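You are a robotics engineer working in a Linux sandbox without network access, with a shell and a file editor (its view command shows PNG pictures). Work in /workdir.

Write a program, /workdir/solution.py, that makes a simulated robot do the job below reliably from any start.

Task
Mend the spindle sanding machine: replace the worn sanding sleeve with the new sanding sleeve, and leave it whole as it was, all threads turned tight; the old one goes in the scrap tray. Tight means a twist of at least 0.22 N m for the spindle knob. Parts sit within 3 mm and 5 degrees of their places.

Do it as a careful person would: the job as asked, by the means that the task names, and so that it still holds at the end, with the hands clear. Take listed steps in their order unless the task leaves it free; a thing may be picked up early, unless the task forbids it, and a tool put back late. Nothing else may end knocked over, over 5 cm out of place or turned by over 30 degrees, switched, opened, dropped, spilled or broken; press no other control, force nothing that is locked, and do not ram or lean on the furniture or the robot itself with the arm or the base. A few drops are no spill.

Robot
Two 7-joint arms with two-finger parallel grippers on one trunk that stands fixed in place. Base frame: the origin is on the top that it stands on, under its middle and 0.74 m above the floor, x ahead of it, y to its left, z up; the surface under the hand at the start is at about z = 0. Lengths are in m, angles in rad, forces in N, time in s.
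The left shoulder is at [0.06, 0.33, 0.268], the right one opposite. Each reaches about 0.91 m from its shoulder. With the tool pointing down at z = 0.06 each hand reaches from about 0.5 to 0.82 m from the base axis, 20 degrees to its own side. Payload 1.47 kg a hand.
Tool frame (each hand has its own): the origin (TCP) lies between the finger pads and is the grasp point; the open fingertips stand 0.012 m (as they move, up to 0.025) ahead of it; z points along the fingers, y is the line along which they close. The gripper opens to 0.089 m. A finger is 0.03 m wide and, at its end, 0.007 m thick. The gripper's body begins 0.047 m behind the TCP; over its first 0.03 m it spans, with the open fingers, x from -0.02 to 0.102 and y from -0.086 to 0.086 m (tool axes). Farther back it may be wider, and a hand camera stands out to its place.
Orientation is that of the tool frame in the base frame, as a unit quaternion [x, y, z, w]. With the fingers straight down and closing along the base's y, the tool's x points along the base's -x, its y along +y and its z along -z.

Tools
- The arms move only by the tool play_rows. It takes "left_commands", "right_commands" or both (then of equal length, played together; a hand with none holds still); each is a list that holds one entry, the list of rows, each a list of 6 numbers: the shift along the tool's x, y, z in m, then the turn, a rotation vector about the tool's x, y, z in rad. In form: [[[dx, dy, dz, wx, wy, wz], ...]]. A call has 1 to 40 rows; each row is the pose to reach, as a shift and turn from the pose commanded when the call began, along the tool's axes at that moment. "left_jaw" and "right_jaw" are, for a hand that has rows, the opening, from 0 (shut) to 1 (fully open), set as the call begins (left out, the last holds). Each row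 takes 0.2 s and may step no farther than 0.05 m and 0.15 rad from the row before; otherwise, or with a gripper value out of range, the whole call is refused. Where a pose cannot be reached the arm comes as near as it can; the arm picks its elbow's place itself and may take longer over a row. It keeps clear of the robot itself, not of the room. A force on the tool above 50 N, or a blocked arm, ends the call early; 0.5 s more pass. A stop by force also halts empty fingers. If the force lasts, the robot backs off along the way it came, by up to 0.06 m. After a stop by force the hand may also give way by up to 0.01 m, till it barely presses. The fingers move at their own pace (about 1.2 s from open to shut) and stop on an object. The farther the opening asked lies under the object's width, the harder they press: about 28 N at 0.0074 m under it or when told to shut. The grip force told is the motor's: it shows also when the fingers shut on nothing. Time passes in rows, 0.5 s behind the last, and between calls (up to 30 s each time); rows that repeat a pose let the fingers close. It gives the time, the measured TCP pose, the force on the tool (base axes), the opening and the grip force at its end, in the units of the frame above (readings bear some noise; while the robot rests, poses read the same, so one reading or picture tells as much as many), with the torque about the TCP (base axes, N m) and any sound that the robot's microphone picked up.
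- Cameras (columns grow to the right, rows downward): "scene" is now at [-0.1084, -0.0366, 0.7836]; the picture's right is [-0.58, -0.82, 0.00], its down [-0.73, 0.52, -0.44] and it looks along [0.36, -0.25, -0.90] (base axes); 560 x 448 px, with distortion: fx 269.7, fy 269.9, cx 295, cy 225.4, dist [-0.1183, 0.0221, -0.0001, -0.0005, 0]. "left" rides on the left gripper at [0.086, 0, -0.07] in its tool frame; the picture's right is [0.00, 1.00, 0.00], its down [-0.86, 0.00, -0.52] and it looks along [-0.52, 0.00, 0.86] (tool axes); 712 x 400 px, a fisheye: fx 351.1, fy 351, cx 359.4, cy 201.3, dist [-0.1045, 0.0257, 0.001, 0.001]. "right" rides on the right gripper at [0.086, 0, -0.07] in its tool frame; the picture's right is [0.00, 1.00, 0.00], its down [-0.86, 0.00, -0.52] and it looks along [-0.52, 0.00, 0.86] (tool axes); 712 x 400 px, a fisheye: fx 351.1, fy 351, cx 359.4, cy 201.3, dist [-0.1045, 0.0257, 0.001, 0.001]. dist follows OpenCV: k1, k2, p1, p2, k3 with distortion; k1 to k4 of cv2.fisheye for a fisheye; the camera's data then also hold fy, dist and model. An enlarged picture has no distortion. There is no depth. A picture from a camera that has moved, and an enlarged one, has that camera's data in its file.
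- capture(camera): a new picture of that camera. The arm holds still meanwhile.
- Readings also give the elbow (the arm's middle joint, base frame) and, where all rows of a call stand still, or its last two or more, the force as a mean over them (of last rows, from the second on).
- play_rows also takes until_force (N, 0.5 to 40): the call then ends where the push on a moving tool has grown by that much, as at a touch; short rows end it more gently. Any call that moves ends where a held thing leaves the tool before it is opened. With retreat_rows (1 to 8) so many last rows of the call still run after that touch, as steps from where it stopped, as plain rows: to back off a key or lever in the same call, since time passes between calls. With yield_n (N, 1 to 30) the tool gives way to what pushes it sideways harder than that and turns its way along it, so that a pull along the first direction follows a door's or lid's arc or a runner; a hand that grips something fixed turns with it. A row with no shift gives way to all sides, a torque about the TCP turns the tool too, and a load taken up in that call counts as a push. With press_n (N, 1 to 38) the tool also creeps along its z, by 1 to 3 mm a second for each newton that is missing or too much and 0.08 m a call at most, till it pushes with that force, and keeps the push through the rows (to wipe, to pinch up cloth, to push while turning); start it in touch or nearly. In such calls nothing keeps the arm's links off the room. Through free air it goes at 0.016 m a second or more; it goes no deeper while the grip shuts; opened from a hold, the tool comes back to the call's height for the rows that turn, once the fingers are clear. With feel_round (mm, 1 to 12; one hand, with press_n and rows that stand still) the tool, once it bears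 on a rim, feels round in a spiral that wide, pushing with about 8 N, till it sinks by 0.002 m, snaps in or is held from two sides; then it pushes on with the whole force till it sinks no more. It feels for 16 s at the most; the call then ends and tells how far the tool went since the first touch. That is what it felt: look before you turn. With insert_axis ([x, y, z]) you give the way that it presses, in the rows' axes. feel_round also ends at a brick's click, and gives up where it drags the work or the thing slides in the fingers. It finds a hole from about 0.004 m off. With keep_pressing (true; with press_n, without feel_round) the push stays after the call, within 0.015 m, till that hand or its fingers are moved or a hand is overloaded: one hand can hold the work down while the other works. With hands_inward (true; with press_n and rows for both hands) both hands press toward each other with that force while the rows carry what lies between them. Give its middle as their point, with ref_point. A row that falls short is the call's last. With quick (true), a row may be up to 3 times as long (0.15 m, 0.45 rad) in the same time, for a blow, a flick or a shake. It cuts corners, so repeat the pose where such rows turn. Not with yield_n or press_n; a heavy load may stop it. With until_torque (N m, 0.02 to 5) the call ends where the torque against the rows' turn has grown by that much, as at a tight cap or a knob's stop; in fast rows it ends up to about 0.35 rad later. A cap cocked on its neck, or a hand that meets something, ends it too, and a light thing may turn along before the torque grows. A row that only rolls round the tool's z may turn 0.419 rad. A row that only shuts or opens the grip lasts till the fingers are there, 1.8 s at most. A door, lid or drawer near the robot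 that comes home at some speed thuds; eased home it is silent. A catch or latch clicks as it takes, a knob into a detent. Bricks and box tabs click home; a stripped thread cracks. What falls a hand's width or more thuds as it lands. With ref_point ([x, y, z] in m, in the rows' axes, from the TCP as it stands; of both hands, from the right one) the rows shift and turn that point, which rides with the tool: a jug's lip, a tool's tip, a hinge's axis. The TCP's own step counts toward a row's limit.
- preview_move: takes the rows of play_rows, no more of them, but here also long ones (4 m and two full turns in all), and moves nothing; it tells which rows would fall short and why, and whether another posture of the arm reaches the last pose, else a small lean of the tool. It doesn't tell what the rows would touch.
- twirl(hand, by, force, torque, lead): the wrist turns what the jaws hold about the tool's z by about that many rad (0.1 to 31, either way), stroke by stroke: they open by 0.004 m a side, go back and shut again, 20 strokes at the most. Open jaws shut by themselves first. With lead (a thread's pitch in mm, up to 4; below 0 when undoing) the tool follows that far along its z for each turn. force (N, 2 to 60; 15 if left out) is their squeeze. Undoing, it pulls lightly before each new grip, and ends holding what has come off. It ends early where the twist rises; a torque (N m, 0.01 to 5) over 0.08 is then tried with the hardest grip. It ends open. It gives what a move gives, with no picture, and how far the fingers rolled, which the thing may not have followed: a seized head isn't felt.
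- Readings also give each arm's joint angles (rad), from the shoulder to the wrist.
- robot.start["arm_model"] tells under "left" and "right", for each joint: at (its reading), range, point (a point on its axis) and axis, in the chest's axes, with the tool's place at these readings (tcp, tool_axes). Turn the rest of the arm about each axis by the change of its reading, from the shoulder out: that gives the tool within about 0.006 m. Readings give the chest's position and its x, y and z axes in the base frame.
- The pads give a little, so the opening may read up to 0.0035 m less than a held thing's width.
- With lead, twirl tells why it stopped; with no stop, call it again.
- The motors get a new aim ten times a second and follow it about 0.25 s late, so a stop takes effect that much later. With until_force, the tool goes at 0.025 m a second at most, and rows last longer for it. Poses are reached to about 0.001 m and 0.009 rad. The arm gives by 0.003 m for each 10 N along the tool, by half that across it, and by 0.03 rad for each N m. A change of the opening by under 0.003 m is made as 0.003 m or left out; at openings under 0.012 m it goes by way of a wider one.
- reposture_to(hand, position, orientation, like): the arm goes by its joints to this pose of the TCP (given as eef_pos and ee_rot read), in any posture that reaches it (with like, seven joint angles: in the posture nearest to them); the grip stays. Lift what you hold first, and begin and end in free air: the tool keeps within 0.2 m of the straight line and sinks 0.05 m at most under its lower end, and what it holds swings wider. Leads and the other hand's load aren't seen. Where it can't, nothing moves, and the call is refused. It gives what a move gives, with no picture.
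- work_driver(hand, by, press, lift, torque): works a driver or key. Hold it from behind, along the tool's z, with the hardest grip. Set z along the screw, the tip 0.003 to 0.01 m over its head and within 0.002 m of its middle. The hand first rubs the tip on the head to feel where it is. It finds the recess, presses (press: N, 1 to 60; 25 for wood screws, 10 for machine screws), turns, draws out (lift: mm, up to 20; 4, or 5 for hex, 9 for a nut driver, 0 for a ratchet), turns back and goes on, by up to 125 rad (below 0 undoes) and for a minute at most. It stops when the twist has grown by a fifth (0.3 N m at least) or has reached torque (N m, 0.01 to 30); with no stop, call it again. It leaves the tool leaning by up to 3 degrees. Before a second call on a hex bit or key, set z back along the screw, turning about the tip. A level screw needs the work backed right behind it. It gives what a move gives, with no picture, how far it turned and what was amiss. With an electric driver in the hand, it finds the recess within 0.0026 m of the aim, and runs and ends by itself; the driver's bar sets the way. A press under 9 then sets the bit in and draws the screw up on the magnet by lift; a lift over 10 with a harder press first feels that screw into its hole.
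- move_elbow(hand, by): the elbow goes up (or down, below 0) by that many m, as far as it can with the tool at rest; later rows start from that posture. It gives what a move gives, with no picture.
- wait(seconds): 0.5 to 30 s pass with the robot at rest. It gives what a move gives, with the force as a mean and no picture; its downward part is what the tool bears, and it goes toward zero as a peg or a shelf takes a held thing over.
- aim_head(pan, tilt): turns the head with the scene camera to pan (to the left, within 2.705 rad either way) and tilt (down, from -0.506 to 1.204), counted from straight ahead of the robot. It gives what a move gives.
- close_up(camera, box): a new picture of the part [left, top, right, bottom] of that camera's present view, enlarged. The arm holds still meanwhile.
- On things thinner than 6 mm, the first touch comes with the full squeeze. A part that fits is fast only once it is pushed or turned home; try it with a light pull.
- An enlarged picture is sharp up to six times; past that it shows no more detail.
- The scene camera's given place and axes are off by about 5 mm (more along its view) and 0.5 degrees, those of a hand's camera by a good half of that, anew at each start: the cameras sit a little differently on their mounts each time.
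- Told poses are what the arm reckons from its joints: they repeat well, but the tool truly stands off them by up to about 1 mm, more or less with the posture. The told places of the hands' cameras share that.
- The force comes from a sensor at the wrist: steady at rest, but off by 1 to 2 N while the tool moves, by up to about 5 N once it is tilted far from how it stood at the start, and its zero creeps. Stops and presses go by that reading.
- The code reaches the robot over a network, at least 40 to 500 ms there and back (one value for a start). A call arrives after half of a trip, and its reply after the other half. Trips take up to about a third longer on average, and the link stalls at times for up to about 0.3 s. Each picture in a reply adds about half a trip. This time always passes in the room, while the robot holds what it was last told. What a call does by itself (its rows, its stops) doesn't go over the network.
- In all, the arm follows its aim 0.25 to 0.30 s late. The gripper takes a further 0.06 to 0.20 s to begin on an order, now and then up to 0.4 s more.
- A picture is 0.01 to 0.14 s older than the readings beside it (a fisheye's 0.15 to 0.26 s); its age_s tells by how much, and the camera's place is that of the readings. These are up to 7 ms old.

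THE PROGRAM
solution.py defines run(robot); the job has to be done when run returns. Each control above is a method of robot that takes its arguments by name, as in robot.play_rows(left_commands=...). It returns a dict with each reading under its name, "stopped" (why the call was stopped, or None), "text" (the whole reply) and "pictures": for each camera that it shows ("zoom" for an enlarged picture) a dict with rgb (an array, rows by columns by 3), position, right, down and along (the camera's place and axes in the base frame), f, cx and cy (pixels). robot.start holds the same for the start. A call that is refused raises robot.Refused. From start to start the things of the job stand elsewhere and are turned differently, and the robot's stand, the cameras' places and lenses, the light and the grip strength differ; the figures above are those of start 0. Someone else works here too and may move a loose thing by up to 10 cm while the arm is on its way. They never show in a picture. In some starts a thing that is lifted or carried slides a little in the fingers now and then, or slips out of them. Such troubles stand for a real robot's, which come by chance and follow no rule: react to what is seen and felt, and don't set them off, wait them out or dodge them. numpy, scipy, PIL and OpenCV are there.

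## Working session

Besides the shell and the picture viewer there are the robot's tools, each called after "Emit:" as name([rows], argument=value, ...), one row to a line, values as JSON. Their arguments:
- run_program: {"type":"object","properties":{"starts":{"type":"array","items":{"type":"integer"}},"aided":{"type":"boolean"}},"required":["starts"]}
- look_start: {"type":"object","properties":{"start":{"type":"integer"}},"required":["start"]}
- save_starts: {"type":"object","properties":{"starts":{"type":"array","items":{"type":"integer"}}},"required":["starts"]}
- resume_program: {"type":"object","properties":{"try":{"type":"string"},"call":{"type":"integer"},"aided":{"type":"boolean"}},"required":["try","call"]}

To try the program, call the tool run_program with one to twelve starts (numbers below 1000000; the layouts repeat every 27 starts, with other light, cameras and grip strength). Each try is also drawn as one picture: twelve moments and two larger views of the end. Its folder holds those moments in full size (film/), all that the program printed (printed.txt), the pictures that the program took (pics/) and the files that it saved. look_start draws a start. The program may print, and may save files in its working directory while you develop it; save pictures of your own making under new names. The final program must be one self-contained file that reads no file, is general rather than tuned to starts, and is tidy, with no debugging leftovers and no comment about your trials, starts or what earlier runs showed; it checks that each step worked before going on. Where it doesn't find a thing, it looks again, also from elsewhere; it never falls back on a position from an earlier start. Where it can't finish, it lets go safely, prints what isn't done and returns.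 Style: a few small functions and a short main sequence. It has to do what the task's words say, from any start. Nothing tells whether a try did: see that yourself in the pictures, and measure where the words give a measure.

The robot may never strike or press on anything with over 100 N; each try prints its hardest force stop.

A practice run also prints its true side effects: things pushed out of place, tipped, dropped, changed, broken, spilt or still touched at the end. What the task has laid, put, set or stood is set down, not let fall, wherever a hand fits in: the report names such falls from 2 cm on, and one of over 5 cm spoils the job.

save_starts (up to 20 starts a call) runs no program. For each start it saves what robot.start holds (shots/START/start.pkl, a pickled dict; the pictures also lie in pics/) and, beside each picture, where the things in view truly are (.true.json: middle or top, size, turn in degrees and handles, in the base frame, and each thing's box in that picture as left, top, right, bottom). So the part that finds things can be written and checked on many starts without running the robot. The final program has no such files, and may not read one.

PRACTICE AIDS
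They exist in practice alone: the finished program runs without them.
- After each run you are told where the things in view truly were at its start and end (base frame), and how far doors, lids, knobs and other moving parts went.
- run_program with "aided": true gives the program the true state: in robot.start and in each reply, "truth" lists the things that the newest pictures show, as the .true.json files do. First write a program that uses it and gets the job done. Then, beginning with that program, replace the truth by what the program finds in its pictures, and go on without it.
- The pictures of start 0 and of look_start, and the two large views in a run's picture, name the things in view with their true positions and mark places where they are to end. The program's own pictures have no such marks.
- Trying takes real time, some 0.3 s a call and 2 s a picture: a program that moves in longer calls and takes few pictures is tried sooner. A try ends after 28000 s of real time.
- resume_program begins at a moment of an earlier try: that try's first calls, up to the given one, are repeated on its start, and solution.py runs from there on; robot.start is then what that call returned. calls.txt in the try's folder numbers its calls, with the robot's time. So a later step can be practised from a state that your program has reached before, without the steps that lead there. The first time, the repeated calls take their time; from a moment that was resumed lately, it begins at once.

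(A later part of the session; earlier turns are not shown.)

View /workdir/dev/s0.png

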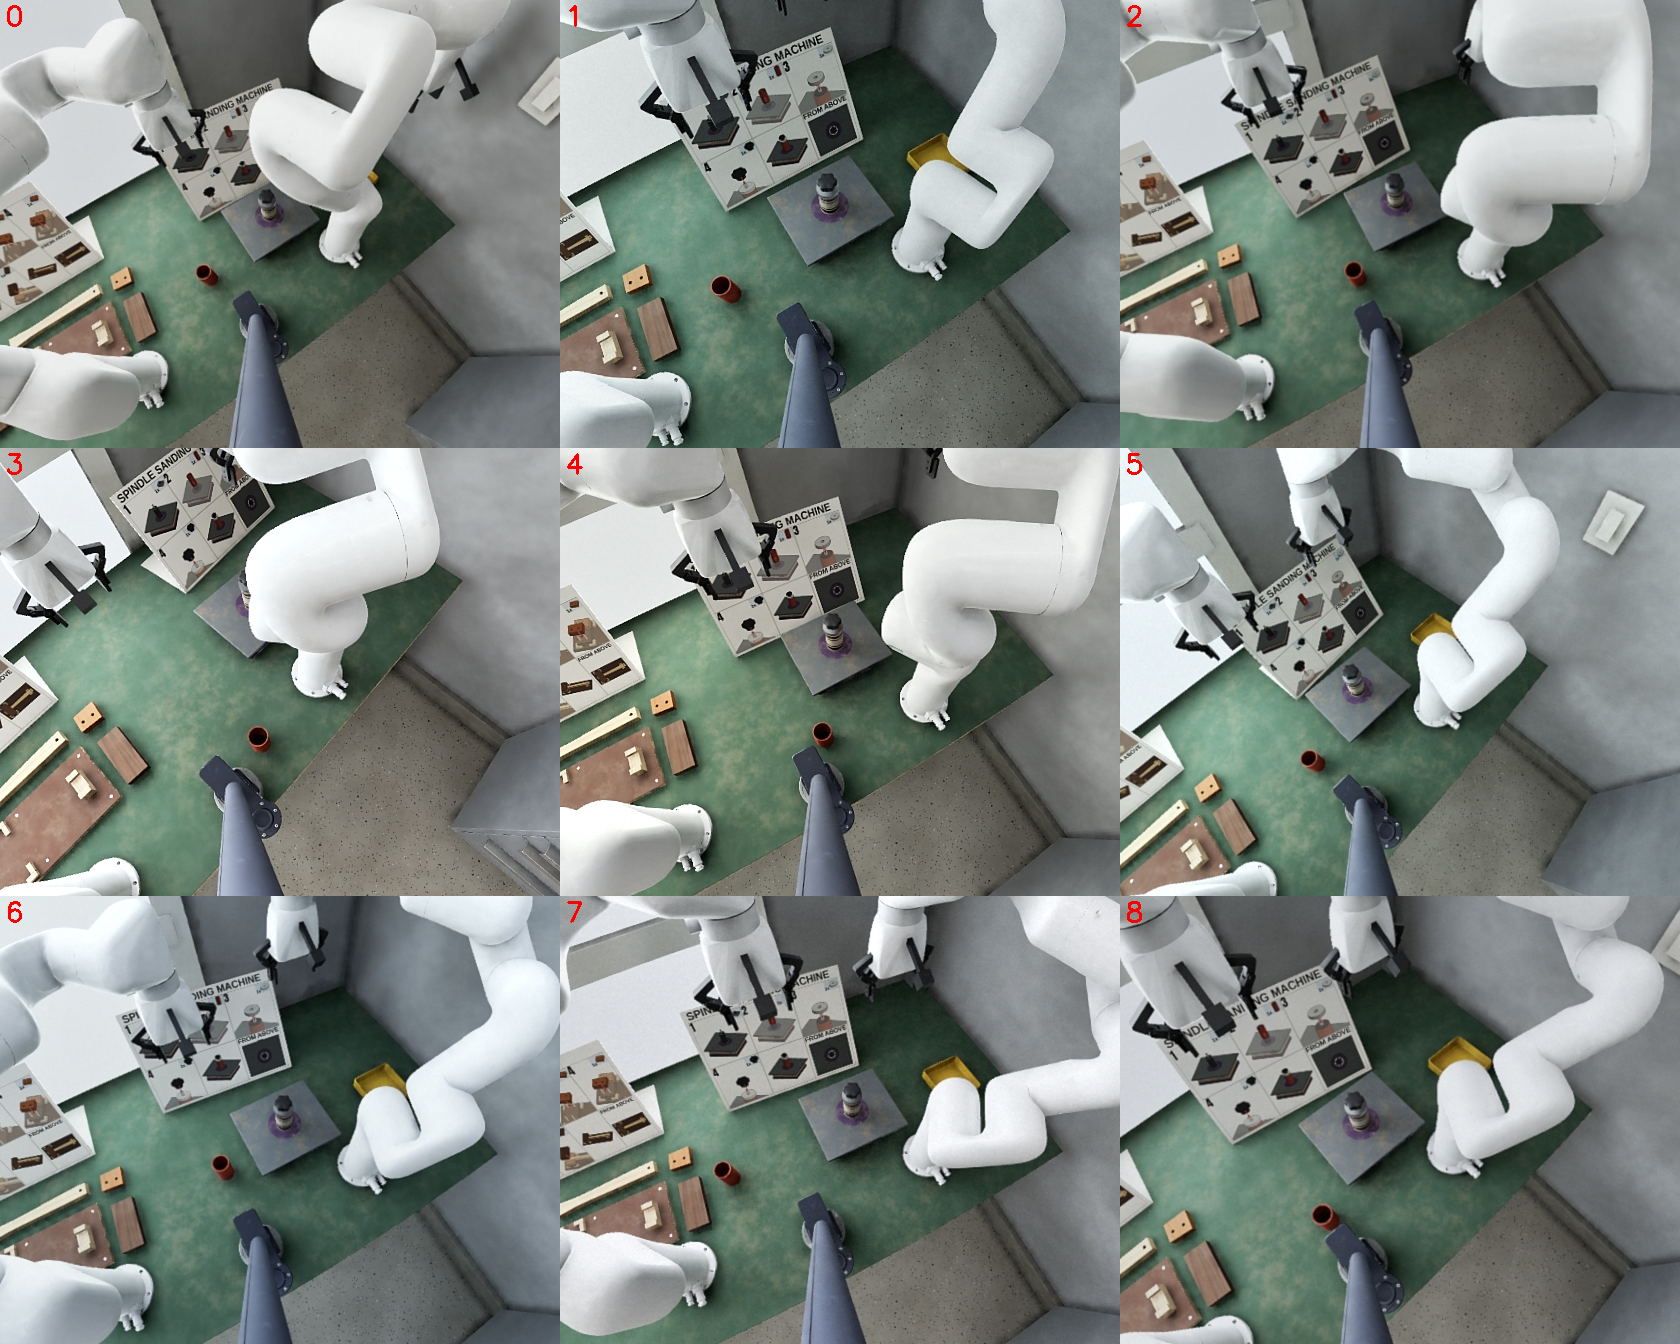

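```bash
cd /workdir; cat > dev/summ.py <<'E'
import pickle, json, numpy as np, cv2, sys
for s in range(40):
    d=pickle.load(open(f'shots/{s}/start.pkl','rb'))
    T={}
    for c in ['scene','left','right']:
        for t in json.load(open(f'shots/{s}/pics/000_{c}.true.json'))['things']: T[t['name']]=t
    g=lambda n: T[n].get('centre',T[n].get('top'))[:2] if n in T else None
    print(s,'L',np.round(d['left_eef_pos'],2).tolist(),'R',np.round(d['right_eef_pos'],2).tolist(),'M',g('spindle knob'),T['spindle knob']['yaw'],'new',g('new sanding sleeve'),'leaf',g('sander leaflet'),T['sander leaflet']['yaw'],'tray',g('sleeve tray'), np.round(d['left_ee_rot'],1).tolist()==[0,1,0,0], d['pictures']['scene']['f'],d['pictures']['left']['f'],d['pictures']['left']['rgb'].shape[:2],d['pictures']['scene']['rgb'].shape[:2])
E
python3 dev/summ.py
```

```text
0 L [0.39, -0.06, 0.31] R [0.15, -0.61, 0.36] M [0.24, -0.195] -90.0 new [0.195, 0.052] leaf [0.477, -0.219] -91.0 tray [0.225, -0.525] True 269.7 351.1 (400, 712) (448, 560)
1 L [0.32, -0.06, 0.39] R [0.55, -0.33, 0.36] M [0.24, -0.195] -90.0 new [0.198, 0.099] leaf [0.498, -0.185] -89.0 tray [0.225, -0.525] True 347.1 351.1 (400, 712) (448, 560)
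2 L [0.46, -0.02, 0.34] R [0.36, -0.46, 0.34] M [0.29, -0.195] -90.0 new [0.169, -0.014] leaf [0.548, -0.122] -82.0 tray [0.275, -0.525] True 299.3 351.1 (400, 712) (448, 560)
3 L [0.39, -0.05, 0.31] R [0.36, -0.45, 0.36] M [0.29, -0.345] -90.0 new [0.043, -0.111] leaf [0.613, -0.47] -83.0 tray [0.275, -0.675] True 340.4 351.1 (400, 712) (448, 560)
4 L [0.32, -0.04, 0.38] R [0.34, -0.5, 0.43] M [0.29, -0.195] -90.0 new [0.098, -0.057] leaf [0.521, -0.156] -92.0 tray [0.275, -0.525] True 317.1 351.1 (400, 712) (448, 560)
5 L [0.39, -0.04, 0.33] R [0.43, -0.33, 0.36] M [0.24, -0.195] -90.0 new [0.183, 0.021] leaf [0.504, -0.252] -83.0 tray [0.225, -0.525] True 284.2 351.1 (400, 712) (448, 560)
6 L [0.39, -0.05, 0.31] R [0.43, -0.33, 0.36] M [0.24, -0.195] -90.0 new [0.219, -0.002] leaf [0.556, -0.128] -95.0 tray [0.225, -0.525] True 306.4 351.1 (400, 712) (448, 560)
7 L [0.31, -0.06, 0.42] R [0.33, -0.33, 0.36] M [0.24, -0.195] -90.0 new [0.234, 0.166] leaf [0.515, -0.098] -93.0 tray [0.225, -0.525] True 304.6 351.1 (400, 712) (448, 560)
8 L [0.31, -0.06, 0.44] R [0.33, -0.33, 0.36] M [0.24, -0.195] -90.0 new [0.125, 0.001] leaf [0.512, -0.144] -99.0 tray [0.225, -0.525] True 339.1 351.1 (400, 712) (448, 560)
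9 L [0.39, -0.02, 0.39] R [0.55, -0.33, 0.36] M [0.24, -0.195] -90.0 new [0.042, -0.111] leaf [0.553, -0.133] -98.0 tray [0.225, -0.525] True 325.7 351.1 (400, 712) (448, 560)
10 L [0.39, -0.01, 0.38] R [0.55, -0.33, 0.36] M [0.24, -0.195] -90.0 new [0.19, 0.168] leaf [0.568, -0.135] -93.0 tray [0.225, -0.525] True 316.8 351.1 (400, 712) (448, 560)
11 L [0.39, -0.01, 0.38] R [0.43, -0.33, 0.36] M [0.24, -0.195] -90.0 new [0.14, 0.176] leaf [0.503, -0.23] -77.0 tray [0.225, -0.525] True 306.1 351.1 (400, 712) (448, 560)
12 L [0.38, -0.07, 0.33] R [0.38, -0.48, 0.33] M [0.29, -0.195] -90.0 new [0.137, -0.159] leaf [0.569, -0.235] -89.0 tray [0.275, -0.525] True 324.9 351.1 (400, 712) (448, 560)
13 L [0.39, -0.0, 0.38] R [0.33, -0.33, 0.36] M [0.24, -0.195] -90.0 new [0.206, 0.031] leaf [0.554, -0.115] -82.0 tray [0.225, -0.525] True 351.9 351.1 (400, 712) (448, 560)
14 L [0.39, -0.05, 0.31] R [0.29, -0.45, 0.4] M [0.29, -0.295] -90.0 new [0.374, -0.066] leaf [0.568, -0.198] -95.0 tray [0.275, -0.625] True 294.4 351.1 (400, 712) (448, 560)
15 L [0.32, -0.05, 0.41] R [0.33, -0.33, 0.36] M [0.24, -0.195] -90.0 new [0.204, -0.002] leaf [0.511, -0.168] -101.0 tray [0.225, -0.525] True 276.8 351.1 (400, 712) (448, 560)
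16 L [0.32, -0.05, 0.37] R [0.35, -0.45, 0.4] M [0.29, -0.245] -90.0 new [0.121, -0.117] leaf [0.544, -0.305] -84.0 tray [0.275, -0.575] True 268.9 351.1 (400, 712) (448, 560)
17 L [0.39, -0.04, 0.31] R [0.43, -0.33, 0.36] M [0.24, -0.195] -90.0 new [0.234, 0.184] leaf [0.525, -0.077] -92.0 tray [0.225, -0.525] True 293.1 351.1 (400, 712) (448, 560)
18 L [0.32, -0.06, 0.42] R [0.36, -0.5, 0.33] M [0.166, -0.11] -45.0 new [0.059, 0.105] leaf [0.394, 0.065] -31.0 tray [0.389, -0.354] True 317.6 351.1 (400, 712) (448, 560)
19 L [0.39, -0.05, 0.31] R [0.41, -0.45, 0.38] M [0.29, -0.245] -90.0 new [0.1, 0.005] leaf [0.567, -0.281] -83.0 tray [0.275, -0.575] True 275.2 351.1 (400, 712) (448, 560)
20 L [0.39, -0.02, 0.42] R [0.33, -0.33, 0.36] M [0.24, -0.195] -90.0 new [0.4, -0.053] leaf [0.561, -0.2] -87.0 tray [0.225, -0.525] True 296.9 351.1 (400, 712) (448, 560)
21 L [0.39, -0.0, 0.39] R [0.33, -0.33, 0.36] M [0.24, -0.195] -90.0 new [0.224, 0.025] leaf [0.492, -0.162] -94.0 tray [0.225, -0.525] True 329.5 351.1 (400, 712) (448, 560)
22 L [0.32, -0.04, 0.4] R [0.55, -0.33, 0.36] M [0.24, -0.195] -90.0 new [0.263, 0.165] leaf [0.553, -0.218] -92.0 tray [0.225, -0.525] True 337.4 351.1 (400, 712) (448, 560)
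23 L [0.31, -0.06, 0.41] R [0.43, -0.33, 0.36] M [0.24, -0.195] -90.0 new [0.199, 0.022] leaf [0.515, -0.127] -104.0 tray [0.225, -0.525] True 289.5 351.1 (400, 712) (448, 560)
24 L [0.32, -0.06, 0.41] R [0.33, -0.33, 0.36] M [0.24, -0.195] -90.0 new [0.228, 0.013] leaf [0.514, -0.221] -101.0 tray [0.225, -0.525] True 282.3 351.1 (400, 712) (448, 560)
25 L [0.31, -0.06, 0.4] R [0.42, -0.51, 0.37] M [0.29, -0.195] -90.0 new [0.445, -0.018] leaf [0.606, -0.222] -92.0 tray [0.275, -0.525] True 340.0 351.1 (400, 712) (448, 560)
26 L [0.32, -0.06, 0.42] R [0.33, -0.33, 0.36] M [0.24, -0.195] -90.0 new [0.224, 0.139] leaf [0.526, -0.092] -86.0 tray [0.225, -0.525] True 301.6 351.1 (400, 712) (448, 560)
27 L [0.39, -0.02, 0.41] R [0.43, -0.33, 0.36] M [0.24, -0.195] -90.0 new [0.195, 0.052] leaf [0.477, -0.219] -91.0 tray [0.225, -0.525] True 262.6 351.1 (400, 712) (448, 560)
28 L [0.39, -0.02, 0.38] R [0.55, -0.33, 0.36] M [0.24, -0.195] -90.0 new [0.198, 0.099] leaf [0.498, -0.185] -89.0 tray [0.225, -0.525] True 321.7 351.1 (400, 712) (448, 560)
29 L [0.32, -0.03, 0.39] R [0.32, -0.44, 0.39] M [0.29, -0.195] -90.0 new [0.169, -0.014] leaf [0.548, -0.122] -82.0 tray [0.275, -0.525] True 324.8 351.1 (400, 712) (448, 560)
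30 L [0.31, -0.06, 0.4] R [0.37, -0.44, 0.37] M [0.29, -0.345] -90.0 new [0.043, -0.111] leaf [0.613, -0.47] -83.0 tray [0.275, -0.675] True 319.8 351.1 (400, 712) (448, 560)
31 L [0.39, -0.02, 0.38] R [0.37, -0.54, 0.38] M [0.29, -0.195] -90.0 new [0.098, -0.057] leaf [0.521, -0.156] -92.0 tray [0.275, -0.525] True 336.6 351.1 (400, 712) (448, 560)
32 L [0.32, -0.05, 0.4] R [0.43, -0.33, 0.36] M [0.24, -0.195] -90.0 new [0.183, 0.021] leaf [0.504, -0.252] -83.0 tray [0.225, -0.525] True 273.9 351.1 (400, 712) (448, 560)
33 L [0.32, -0.06, 0.43] R [0.33, -0.33, 0.36] M [0.24, -0.195] -90.0 new [0.219, -0.002] leaf [0.556, -0.128] -95.0 tray [0.225, -0.525] True 270.8 351.1 (400, 712) (448, 560)
34 L [0.39, -0.0, 0.43] R [0.33, -0.33, 0.36] M [0.24, -0.195] -90.0 new [0.234, 0.166] leaf [0.515, -0.098] -93.0 tray [0.225, -0.525] True 322.0 351.1 (400, 712) (448, 560)
35 L [0.32, -0.05, 0.38] R [0.15, -0.61, 0.36] M [0.24, -0.195] -90.0 new [0.125, 0.001] leaf [0.512, -0.144] -99.0 tray [0.225, -0.525] True 336.1 351.1 (400, 712) (448, 560)
36 L [0.38, -0.08, 0.33] R [0.43, -0.33, 0.36] M [0.24, -0.195] -90.0 new [0.042, -0.111] leaf [0.553, -0.133] -98.0 tray [0.225, -0.525] True 299.2 351.1 (400, 712) (448, 560)
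37 L [0.39, -0.0, 0.43] R [0.33, -0.33, 0.36] M [0.24, -0.195] -90.0 new [0.19, 0.168] leaf [0.568, -0.135] -93.0 tray [0.225, -0.525] True 320.9 351.1 (400, 712) (448, 560)
38 L [0.39, -0.04, 0.34] R [0.43, -0.33, 0.36] M [0.24, -0.195] -90.0 new [0.14, 0.176] leaf [0.503, -0.23] -77.0 tray [0.225, -0.525] True 341.1 351.1 (400, 712) (448, 560)
39 L [0.39, -0.01, 0.38] R [0.39, -0.45, 0.4] M [0.29, -0.195] -90.0 new [0.137, -0.159] leaf [0.569, -0.235] -89.0 tray [0.275, -0.525] True 337.4 351.1 (400, 712) (448, 560)
```

View /workdir/dev/s1.png

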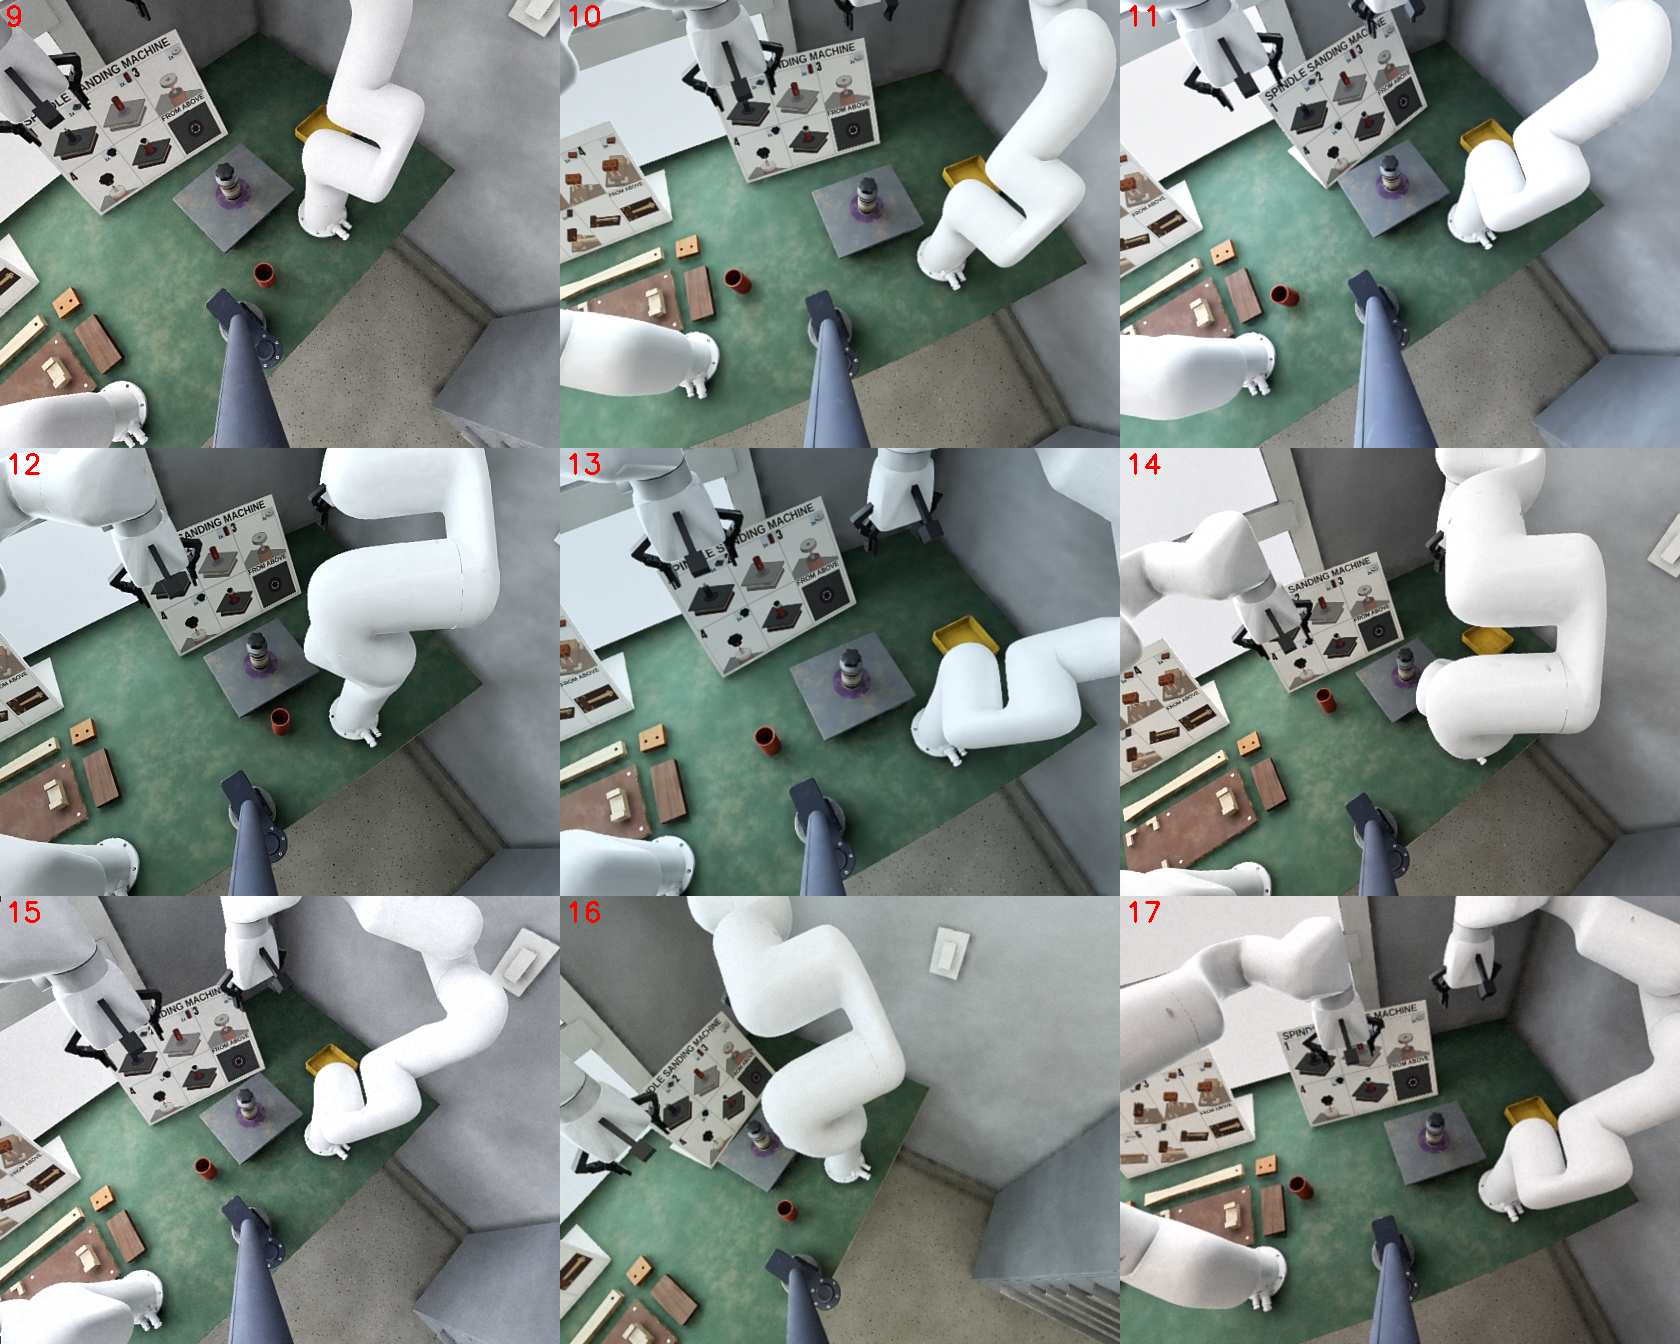

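View /workdir/dev/s2.png

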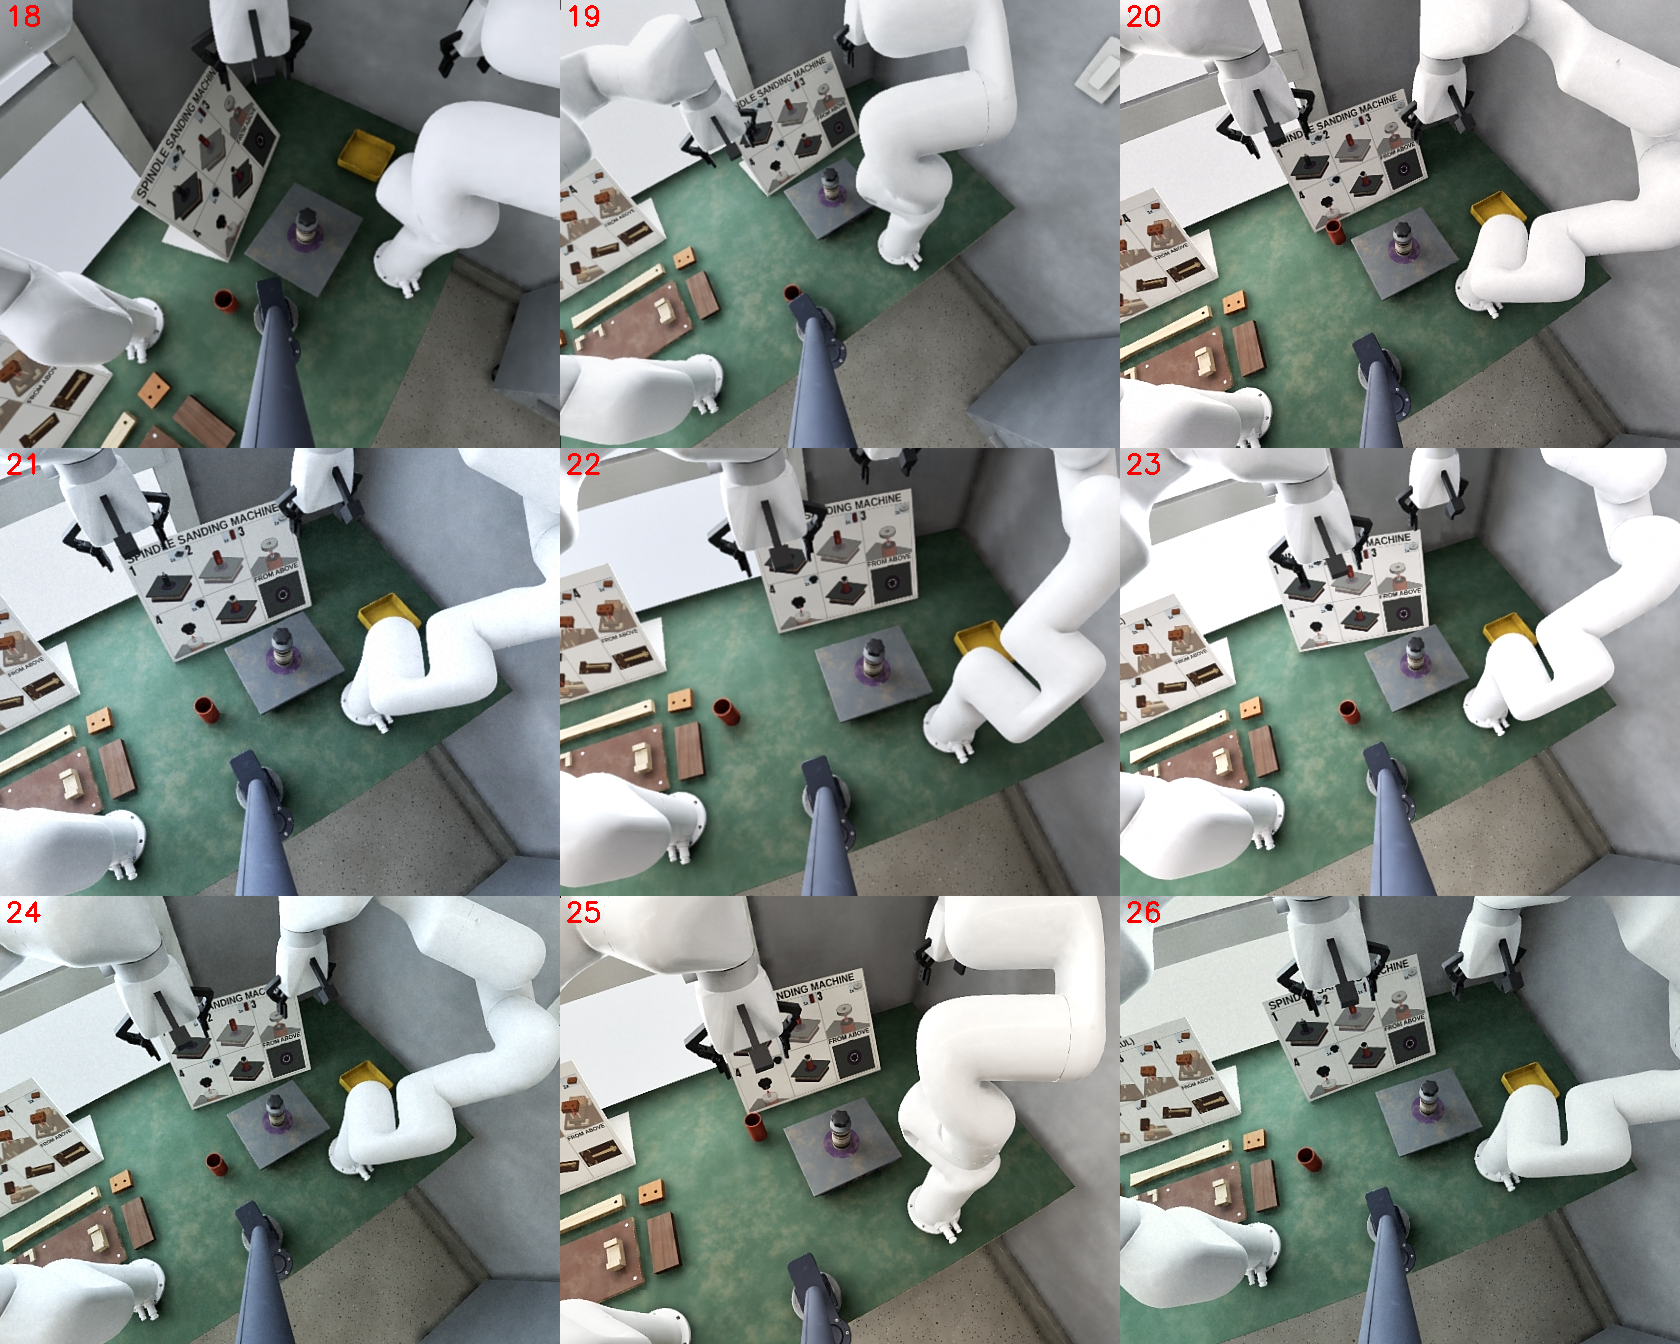

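```bash
cd /workdir; cat > solution.py <<'E'
import numpy as np, cv2
from scipy.spatial.transform import Rotation as Rot
def show(r):
    print({k:(v if k!='pictures' else {c:{a:(b.shape if a=='rgb' else b) for a,b in p.items()} for c,p in v.items()}) for k,v in r.items() if k not in('arm_model',)})
def run(robot):
    r=robot.close_up(camera='scene',box=[110,20,310,210]); show(r)
    r=robot.close_up(camera='scene',box=[220,140,313,215]); show(r)
    r=robot.close_up(camera='scene',box=[120,250,213,325])
    r=robot.aim_head(pan=0.0,tilt=1.2); show(r)
    r=robot.capture(camera='scene')
    r=robot.play_rows(right_commands=[[[0.03*i,0,0,0,0,0] for i in range(1,6)]]); show(r)
    r=robot.preview_move(right_commands=[[[0.15,0.13,0.1,0,0,0]]]); show(r)
E
```

```text
(no output)
```

Emit:
run_program(starts=[1], aided=true)

```text
start 1: the program ran to its end; ended at 7 s after 7 calls; force stops 0; side effects: none; picture: runs/003_start1/film.png
truly, at the start (base frame, m): new sanding sleeve middle [0.198, 0.099, 0.038], turned 176.0 degrees; drum washer middle [0.24, -0.195, 0.149], turned -90.0 degrees; spindle knob middle [0.24, -0.195, 0.166], turned -90.0 degrees; worn sanding sleeve middle [0.24, -0.195, 0.106], turned -90.0 degrees; sleeve tray top [0.225, -0.525, 0.004], turned -88.0 degrees; sander leaflet middle [0.498, -0.185, 0.133], turned -89.0 degrees; spindle sanding machine middle [0.241, -0.195, 0.085], turned -90.0 degrees
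truly, at the end (base frame, m): new sanding sleeve middle [0.198, 0.099, 0.038], turned 176.0 degrees; drum washer middle [0.24, -0.195, 0.149], turned -90.0 degrees; spindle knob middle [0.24, -0.195, 0.166], turned -90.0 degrees; worn sanding sleeve middle [0.24, -0.195, 0.106], turned -90.0 degrees; sleeve tray top [0.225, -0.525, 0.004], turned -88.0 degrees; sander leaflet middle [0.498, -0.185, 0.133], turned -89.0 degrees; spindle sanding machine middle [0.241, -0.195, 0.085], turned -90.0 degrees; scrap tray middle [0.225, -0.525, 0.015], turned -88.0 degrees
0001, 0.2678], 'chest axes': [[1.0, -0.0001, 0.0], [0.0001, 1.0, 0.0], [0.0, 0.0, 1.0]], 'head pan, tilt': [-0.002, 1.199], 'truth': [{'name': 'new sanding sleeve', 'centre': [0.198, 0.099, 0.038], 'size': [0.044, 0.044, 0.075], 'yaw': 176.0, 'tilt': 0, 'foot_top_z': [0.0, 0.075]}, {'name': 'drum washer', 'centre': [0.24, -0.195, 0.149], 'size': [0.048, 0.048, 0.009], 'yaw': -90.0, 'tilt': 0, 'foot_top_z': [0.144, 0.153]}, {'name': 'spindle knob', 'centre': [0.24, -0.195, 0.166], 'size': [0.037, 0.042, 0.026], 'yaw': -90.0, 'tilt': 0, 'foot_top_z': [0.153, 0.179]}, {'name': 'worn sanding sleeve', 'centre': [0.24, -0.195, 0.106], 'size': [0.044, 0.044, 0.075], 'yaw': -90.0, 'tilt': 0, 'foot_top_z': [0.068, 0.143]}, {'name': 'sleeve tray', 'top': [0.225, -0.525, 0.004], 'size': [0.124, 0.124], 'yaw': -88.0}, {'name': 'sander leaflet', 'centre': [0.498, -0.185, 0.133], 'size': [0.42, 0.193, 0.265], 'yaw': -89.0, 'tilt': 0, 'foot_top_z': [0.0, 0.265]}, {'name': 'spindle sanding machine', 'centre': [0.241, -0.195, 0.085], 'size': [0.23, 0.203, 0.169], 'yaw': -90.0, 'tilt': 0, 'foot_top_z': [0.0, 0.169]}, {'name': 'scrap tray', 'centre': [0.225, -0.525, 0.015], 'size': [0.13, 0.13, 0.03], 'yaw': -88.0, 'tilt':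 0, 'foot_top_z': [0.0, 0.03]}], 'pictures': {}}
{'stopped': None, 'text': 'every row is in reach', 'every row is in reach': '', 'truth': [{'name': 'new sanding sleeve', 'centre': [0.198, 0.099, 0.038], 'size': [0.044, 0.044, 0.075], 'yaw': 176.0, 'tilt': 0, 'foot_top_z': [0.0, 0.075]}, {'name': 'drum washer', 'centre': [0.24, -0.195, 0.149], 'size': [0.048, 0.048, 0.009], 'yaw': -90.0, 'tilt': 0, 'foot_top_z': [0.144, 0.153]}, {'name': 'spindle knob', 'centre': [0.24, -0.195, 0.166], 'size': [0.037, 0.042, 0.026], 'yaw': -90.0, 'tilt': 0, 'foot_top_z': [0.153, 0.179]}, {'name': 'worn sanding sleeve', 'centre': [0.24, -0.195, 0.106], 'size': [0.044, 0.044, 0.075], 'yaw': -90.0, 'tilt': 0, 'foot_top_z': [0.068, 0.143]}, {'name': 'sleeve tray', 'top': [0.225, -0.525, 0.004], 'size': [0.124, 0.124], 'yaw': -88.0}, {'name': 'sander leaflet', 'centre': [0.498, -0.185, 0.133], 'size': [0.42, 0.193, 0.265], 'yaw': -89.0, 'tilt': 0, 'foot_top_z': [0.0, 0.265]}, {'name': 'spindle sanding machine', 'centre': [0.241, -0.195, 0.085], 'size': [0.23, 0.203, 0.169], 'yaw': -90.0, 'tilt': 0, 'foot_top_z': [0.0, 0.169]}, {'name': 'scrap tray', 'centre': [0.225, -0.525, 0.015], 'size': [0.13, 0.13, 0.03], 'yaw': -88.0, 'tilt': 0, 'foot_top_z': [0.0, 0.03]}], 'pictures': {}}
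```

```bash
cd /workdir; ls -R runs/003_start1; cat runs/003_start1/calls.txt; cut -c1-1500 runs/003_start1/printed.txt | sed -n '1p;4p'
```

```text
runs/003_start1:
calls.txt
film
film.png
pics
printed.txt
solution.py

runs/003_start1/film:
00_0s.png
01_0s.png
02_0s.png
03_4s.png
04_4s.png
05_4s.png
06_4s.png
07_4s.png
08_4s.png
09_7s.png
10_7s.png
11_7s.png

runs/003_start1/pics:
000_left.json
000_left.png
000_right.json
000_right.png
000_scene.json
000_scene.png
001_zoom.json
001_zoom.png
002_zoom.json
002_zoom.png
003_zoom.json
003_zoom.png
005_scene.json
005_scene.png
1 0.2 s close_up
2 1.0 s close_up
3 1.7 s close_up
4 3.8 s aim_head
5 4.3 s capture
6 6.5 s play_rows
7 7.0 s preview_move
{'stopped': None, 'text': '2.16 times; it has an f, cx and cy of its own', '2.16 times; it has an f, cx and cy of its own': '', 'truth': [{'name': 'new sanding sleeve', 'centre': [0.198, 0.099, 0.038], 'size': [0.044, 0.044, 0.075], 'yaw': 176.0, 'tilt': 0, 'foot_top_z': [0.0, 0.075]}, {'name': 'drum washer', 'centre': [0.24, -0.195, 0.149], 'size': [0.048, 0.048, 0.009], 'yaw': -90.0, 'tilt': 0, 'foot_top_z': [0.144, 0.153]}, {'name': 'spindle knob', 'centre': [0.24, -0.195, 0.166], 'size': [0.037, 0.042, 0.026], 'yaw': -90.0, 'tilt': 0, 'foot_top_z': [0.153, 0.179]}, {'name': 'worn sanding sleeve', 'centre': [0.24, -0.195, 0.106], 'size': [0.044, 0.044, 0.075], 'yaw': -90.0, 'tilt': 0, 'foot_top_z': [0.068, 0.143]}, {'name': 'sleeve tray', 'top': [0.225, -0.525, 0.004], 'size': [0.124, 0.124], 'yaw': -88.0}, {'name': 'sander leaflet', 'centre': [0.498, -0.185, 0.133], 'size': [0.42, 0.193, 0.265], 'yaw': -89.0, 'tilt': 0, 'foot_top_z': [0.0, 0.265]}, {'name': 'spindle sanding machine', 'centre': [0.241, -0.195, 0.085], 'size': [0.23, 0.203, 0.169], 'yaw': -90.0, 'tilt': 0, 'foot_top_z':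 [0.0, 0.169]}], 'pictures': {'zoom': {'position': array([-0.1072, -0.0333,  0.7829]), 'right': array([-0.5328, -0.8462,  0.    ]), 'down': array([-0.7662,  0.4824, -0.4246]), 'along': array([ 0.3593, -0.2262, -0.9054]), 'f': 748.8, 'cx': 478.5, 'cy': 478.6, 'age_s': 0.025, 'rgb': (445, 560, 3)}}}
{'stopped': None, 'text': "t: 6.5\nleft_eef_pos: [0.3159, -0.0579, 0.3871]\nleft_ee_rot: [0.0, 1.0, 0.0, 0.0]\nleft_force: [-0.2, 0.0, 0.0]\nleft_torque: [0.0, -0.02, 0.0]\nleft_gripper_width: 0.0888\nleft_finger_force: 0.1\nleft_joint angles: [0.84, -0.026, 0.147, 1.614, 0.003, 1.555, -2.155]\nleft_elbow: [0.0839, 0.292, 0.5619]\nright_eef_pos: [0.3995, -0.3304, 0.3572]\nright_ee_rot: [0.001, 1.0, 0.0, 0.003]\nright_force: [0.0, 0.1, 0.2]\nright_torque: [-0.01, 0.01, 0.01]\nright_gripper_width: 0.0888\nright_finger_force: 0.0\nright_joint angles: [1.309, -0.86, -0.796, 2.07, -0.583, 1.721, -2.52]\nright_elbow: [0.0451, -0.5309, 0.4867]\nright joints allow a turn about the tool's z of: [6.283, -1.222]\nchest position: [-0.0002, 0.0001, 0.2678]\nchest axes: [[1.0, -0.0001, 0.0], [0.0001, 1.0, 0.0], [0.0, 0.0, 1.0]]\nhead pan, tilt: [-0.002, 1.199]", 't': 6.5, 'left_eef_pos': [0.3159, -0.0579, 0.3871], 'left_ee_rot': [0.0, 1.0, 0.0, 0.0], 'left_force': [-0.2, 0.0, 0.0], 'left_torque': [0.0, -0.02, 0.0], 'left_gripper_width': 0.0888, 'left_finger_force': 0.1, 'left_joint angles': [0.84, -0.026, 0.147, 1.614, 0.003, 1.555, -2.155], 'left_elbow': [0.0839, 0.292, 0.5619], 'right_eef_pos': [0.3995, -0.3304, 0.3572], 'right_ee_rot': [0.001, 1.0, 0.0, 0.003], 'right_force': [0.0, 0.1, 0.2], 'right_torque': [-0.01, 0.01, 0.01], 'right_gripper_width': 0.0888, 'right_finger_force': 0.0, 'right_joint angles': [1.309, -0.86, -0.796, 2.07, -0.583, 1.721, -2.52], 'right_elbow': [0.0451, -0.5
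```

View /workdir/runs/003_start1/film.png

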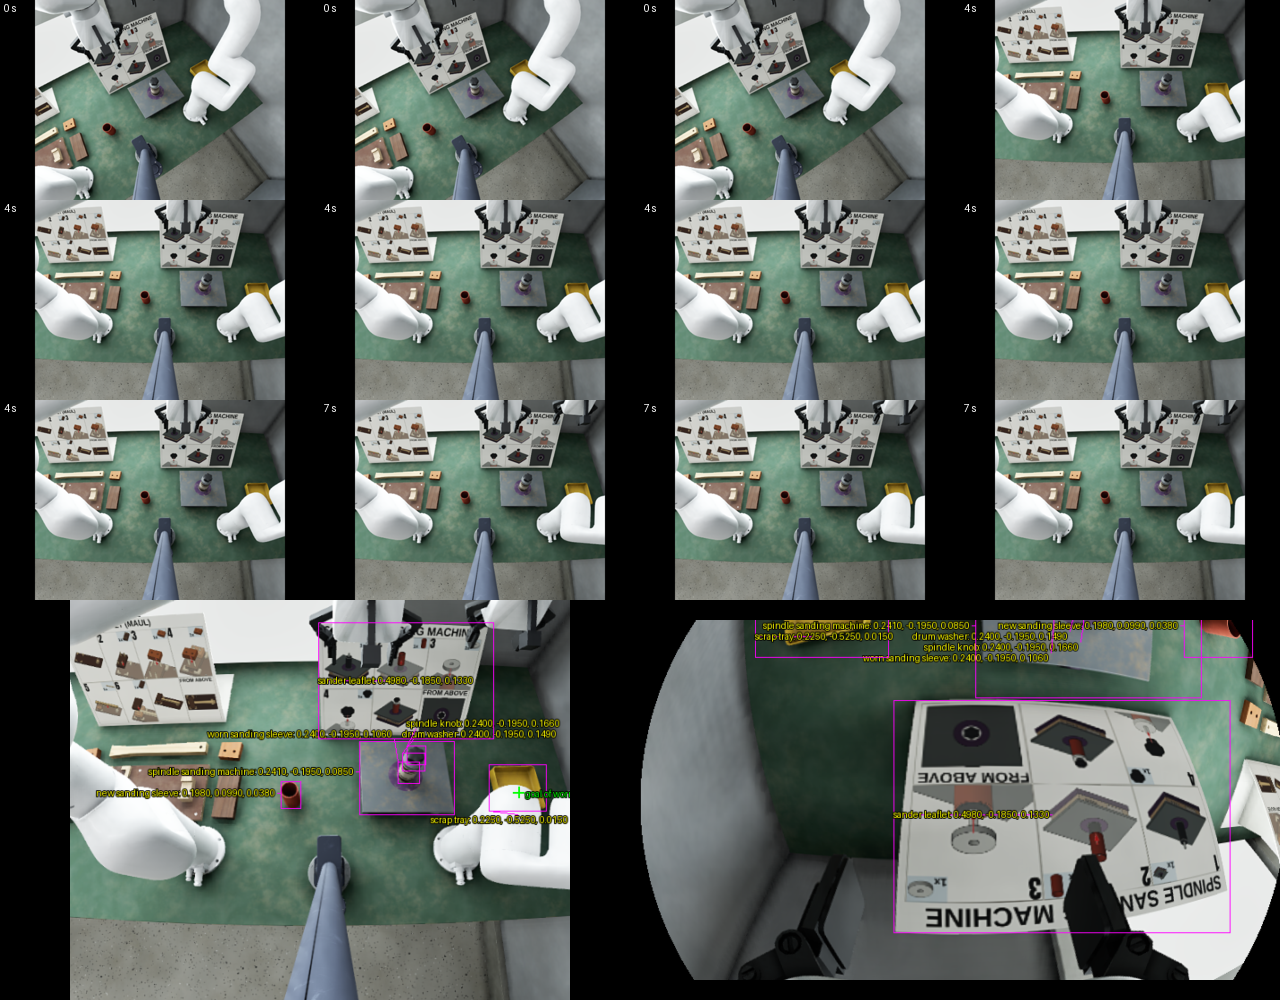

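```bash
cd /workdir; cat > dev/m.py <<'E'
#!/usr/bin/env python3
import sys, cv2, numpy as np
# usage: m.py out cols scale files...
out,cols,sc=sys.argv[1],int(sys.argv[2]),float(sys.argv[3])
ims=[]
for f in sys.argv[4:]:
    im=cv2.imread(f); im=cv2.resize(im,None,fx=sc,fy=sc,interpolation=cv2.INTER_AREA if sc<1 else cv2.INTER_CUBIC)
    p=f.split('/'); cv2.putText(im,(p[1] if len(p)>2 else '')+' '+p[-1][:-4],(4,14),0,0.45,(0,255,255),1); ims.append(im)
H=max(i.shape[0] for i in ims); W=max(i.shape[1] for i in ims)
ims=[cv2.copyMakeBorder(i,0,H-i.shape[0],0,W-i.shape[1],0) for i in ims]
while len(ims)%cols: ims.append(np.zeros_like(ims[0]))
cv2.imwrite(out,np.vstack([np.hstack(ims[i:i+cols]) for i in range(0,len(ims),cols)]))
E
python3 dev/m.py dev/v.png 2 1.2 runs/003_start1/pics/00[1235]*.png
```

```text
(no output)
```

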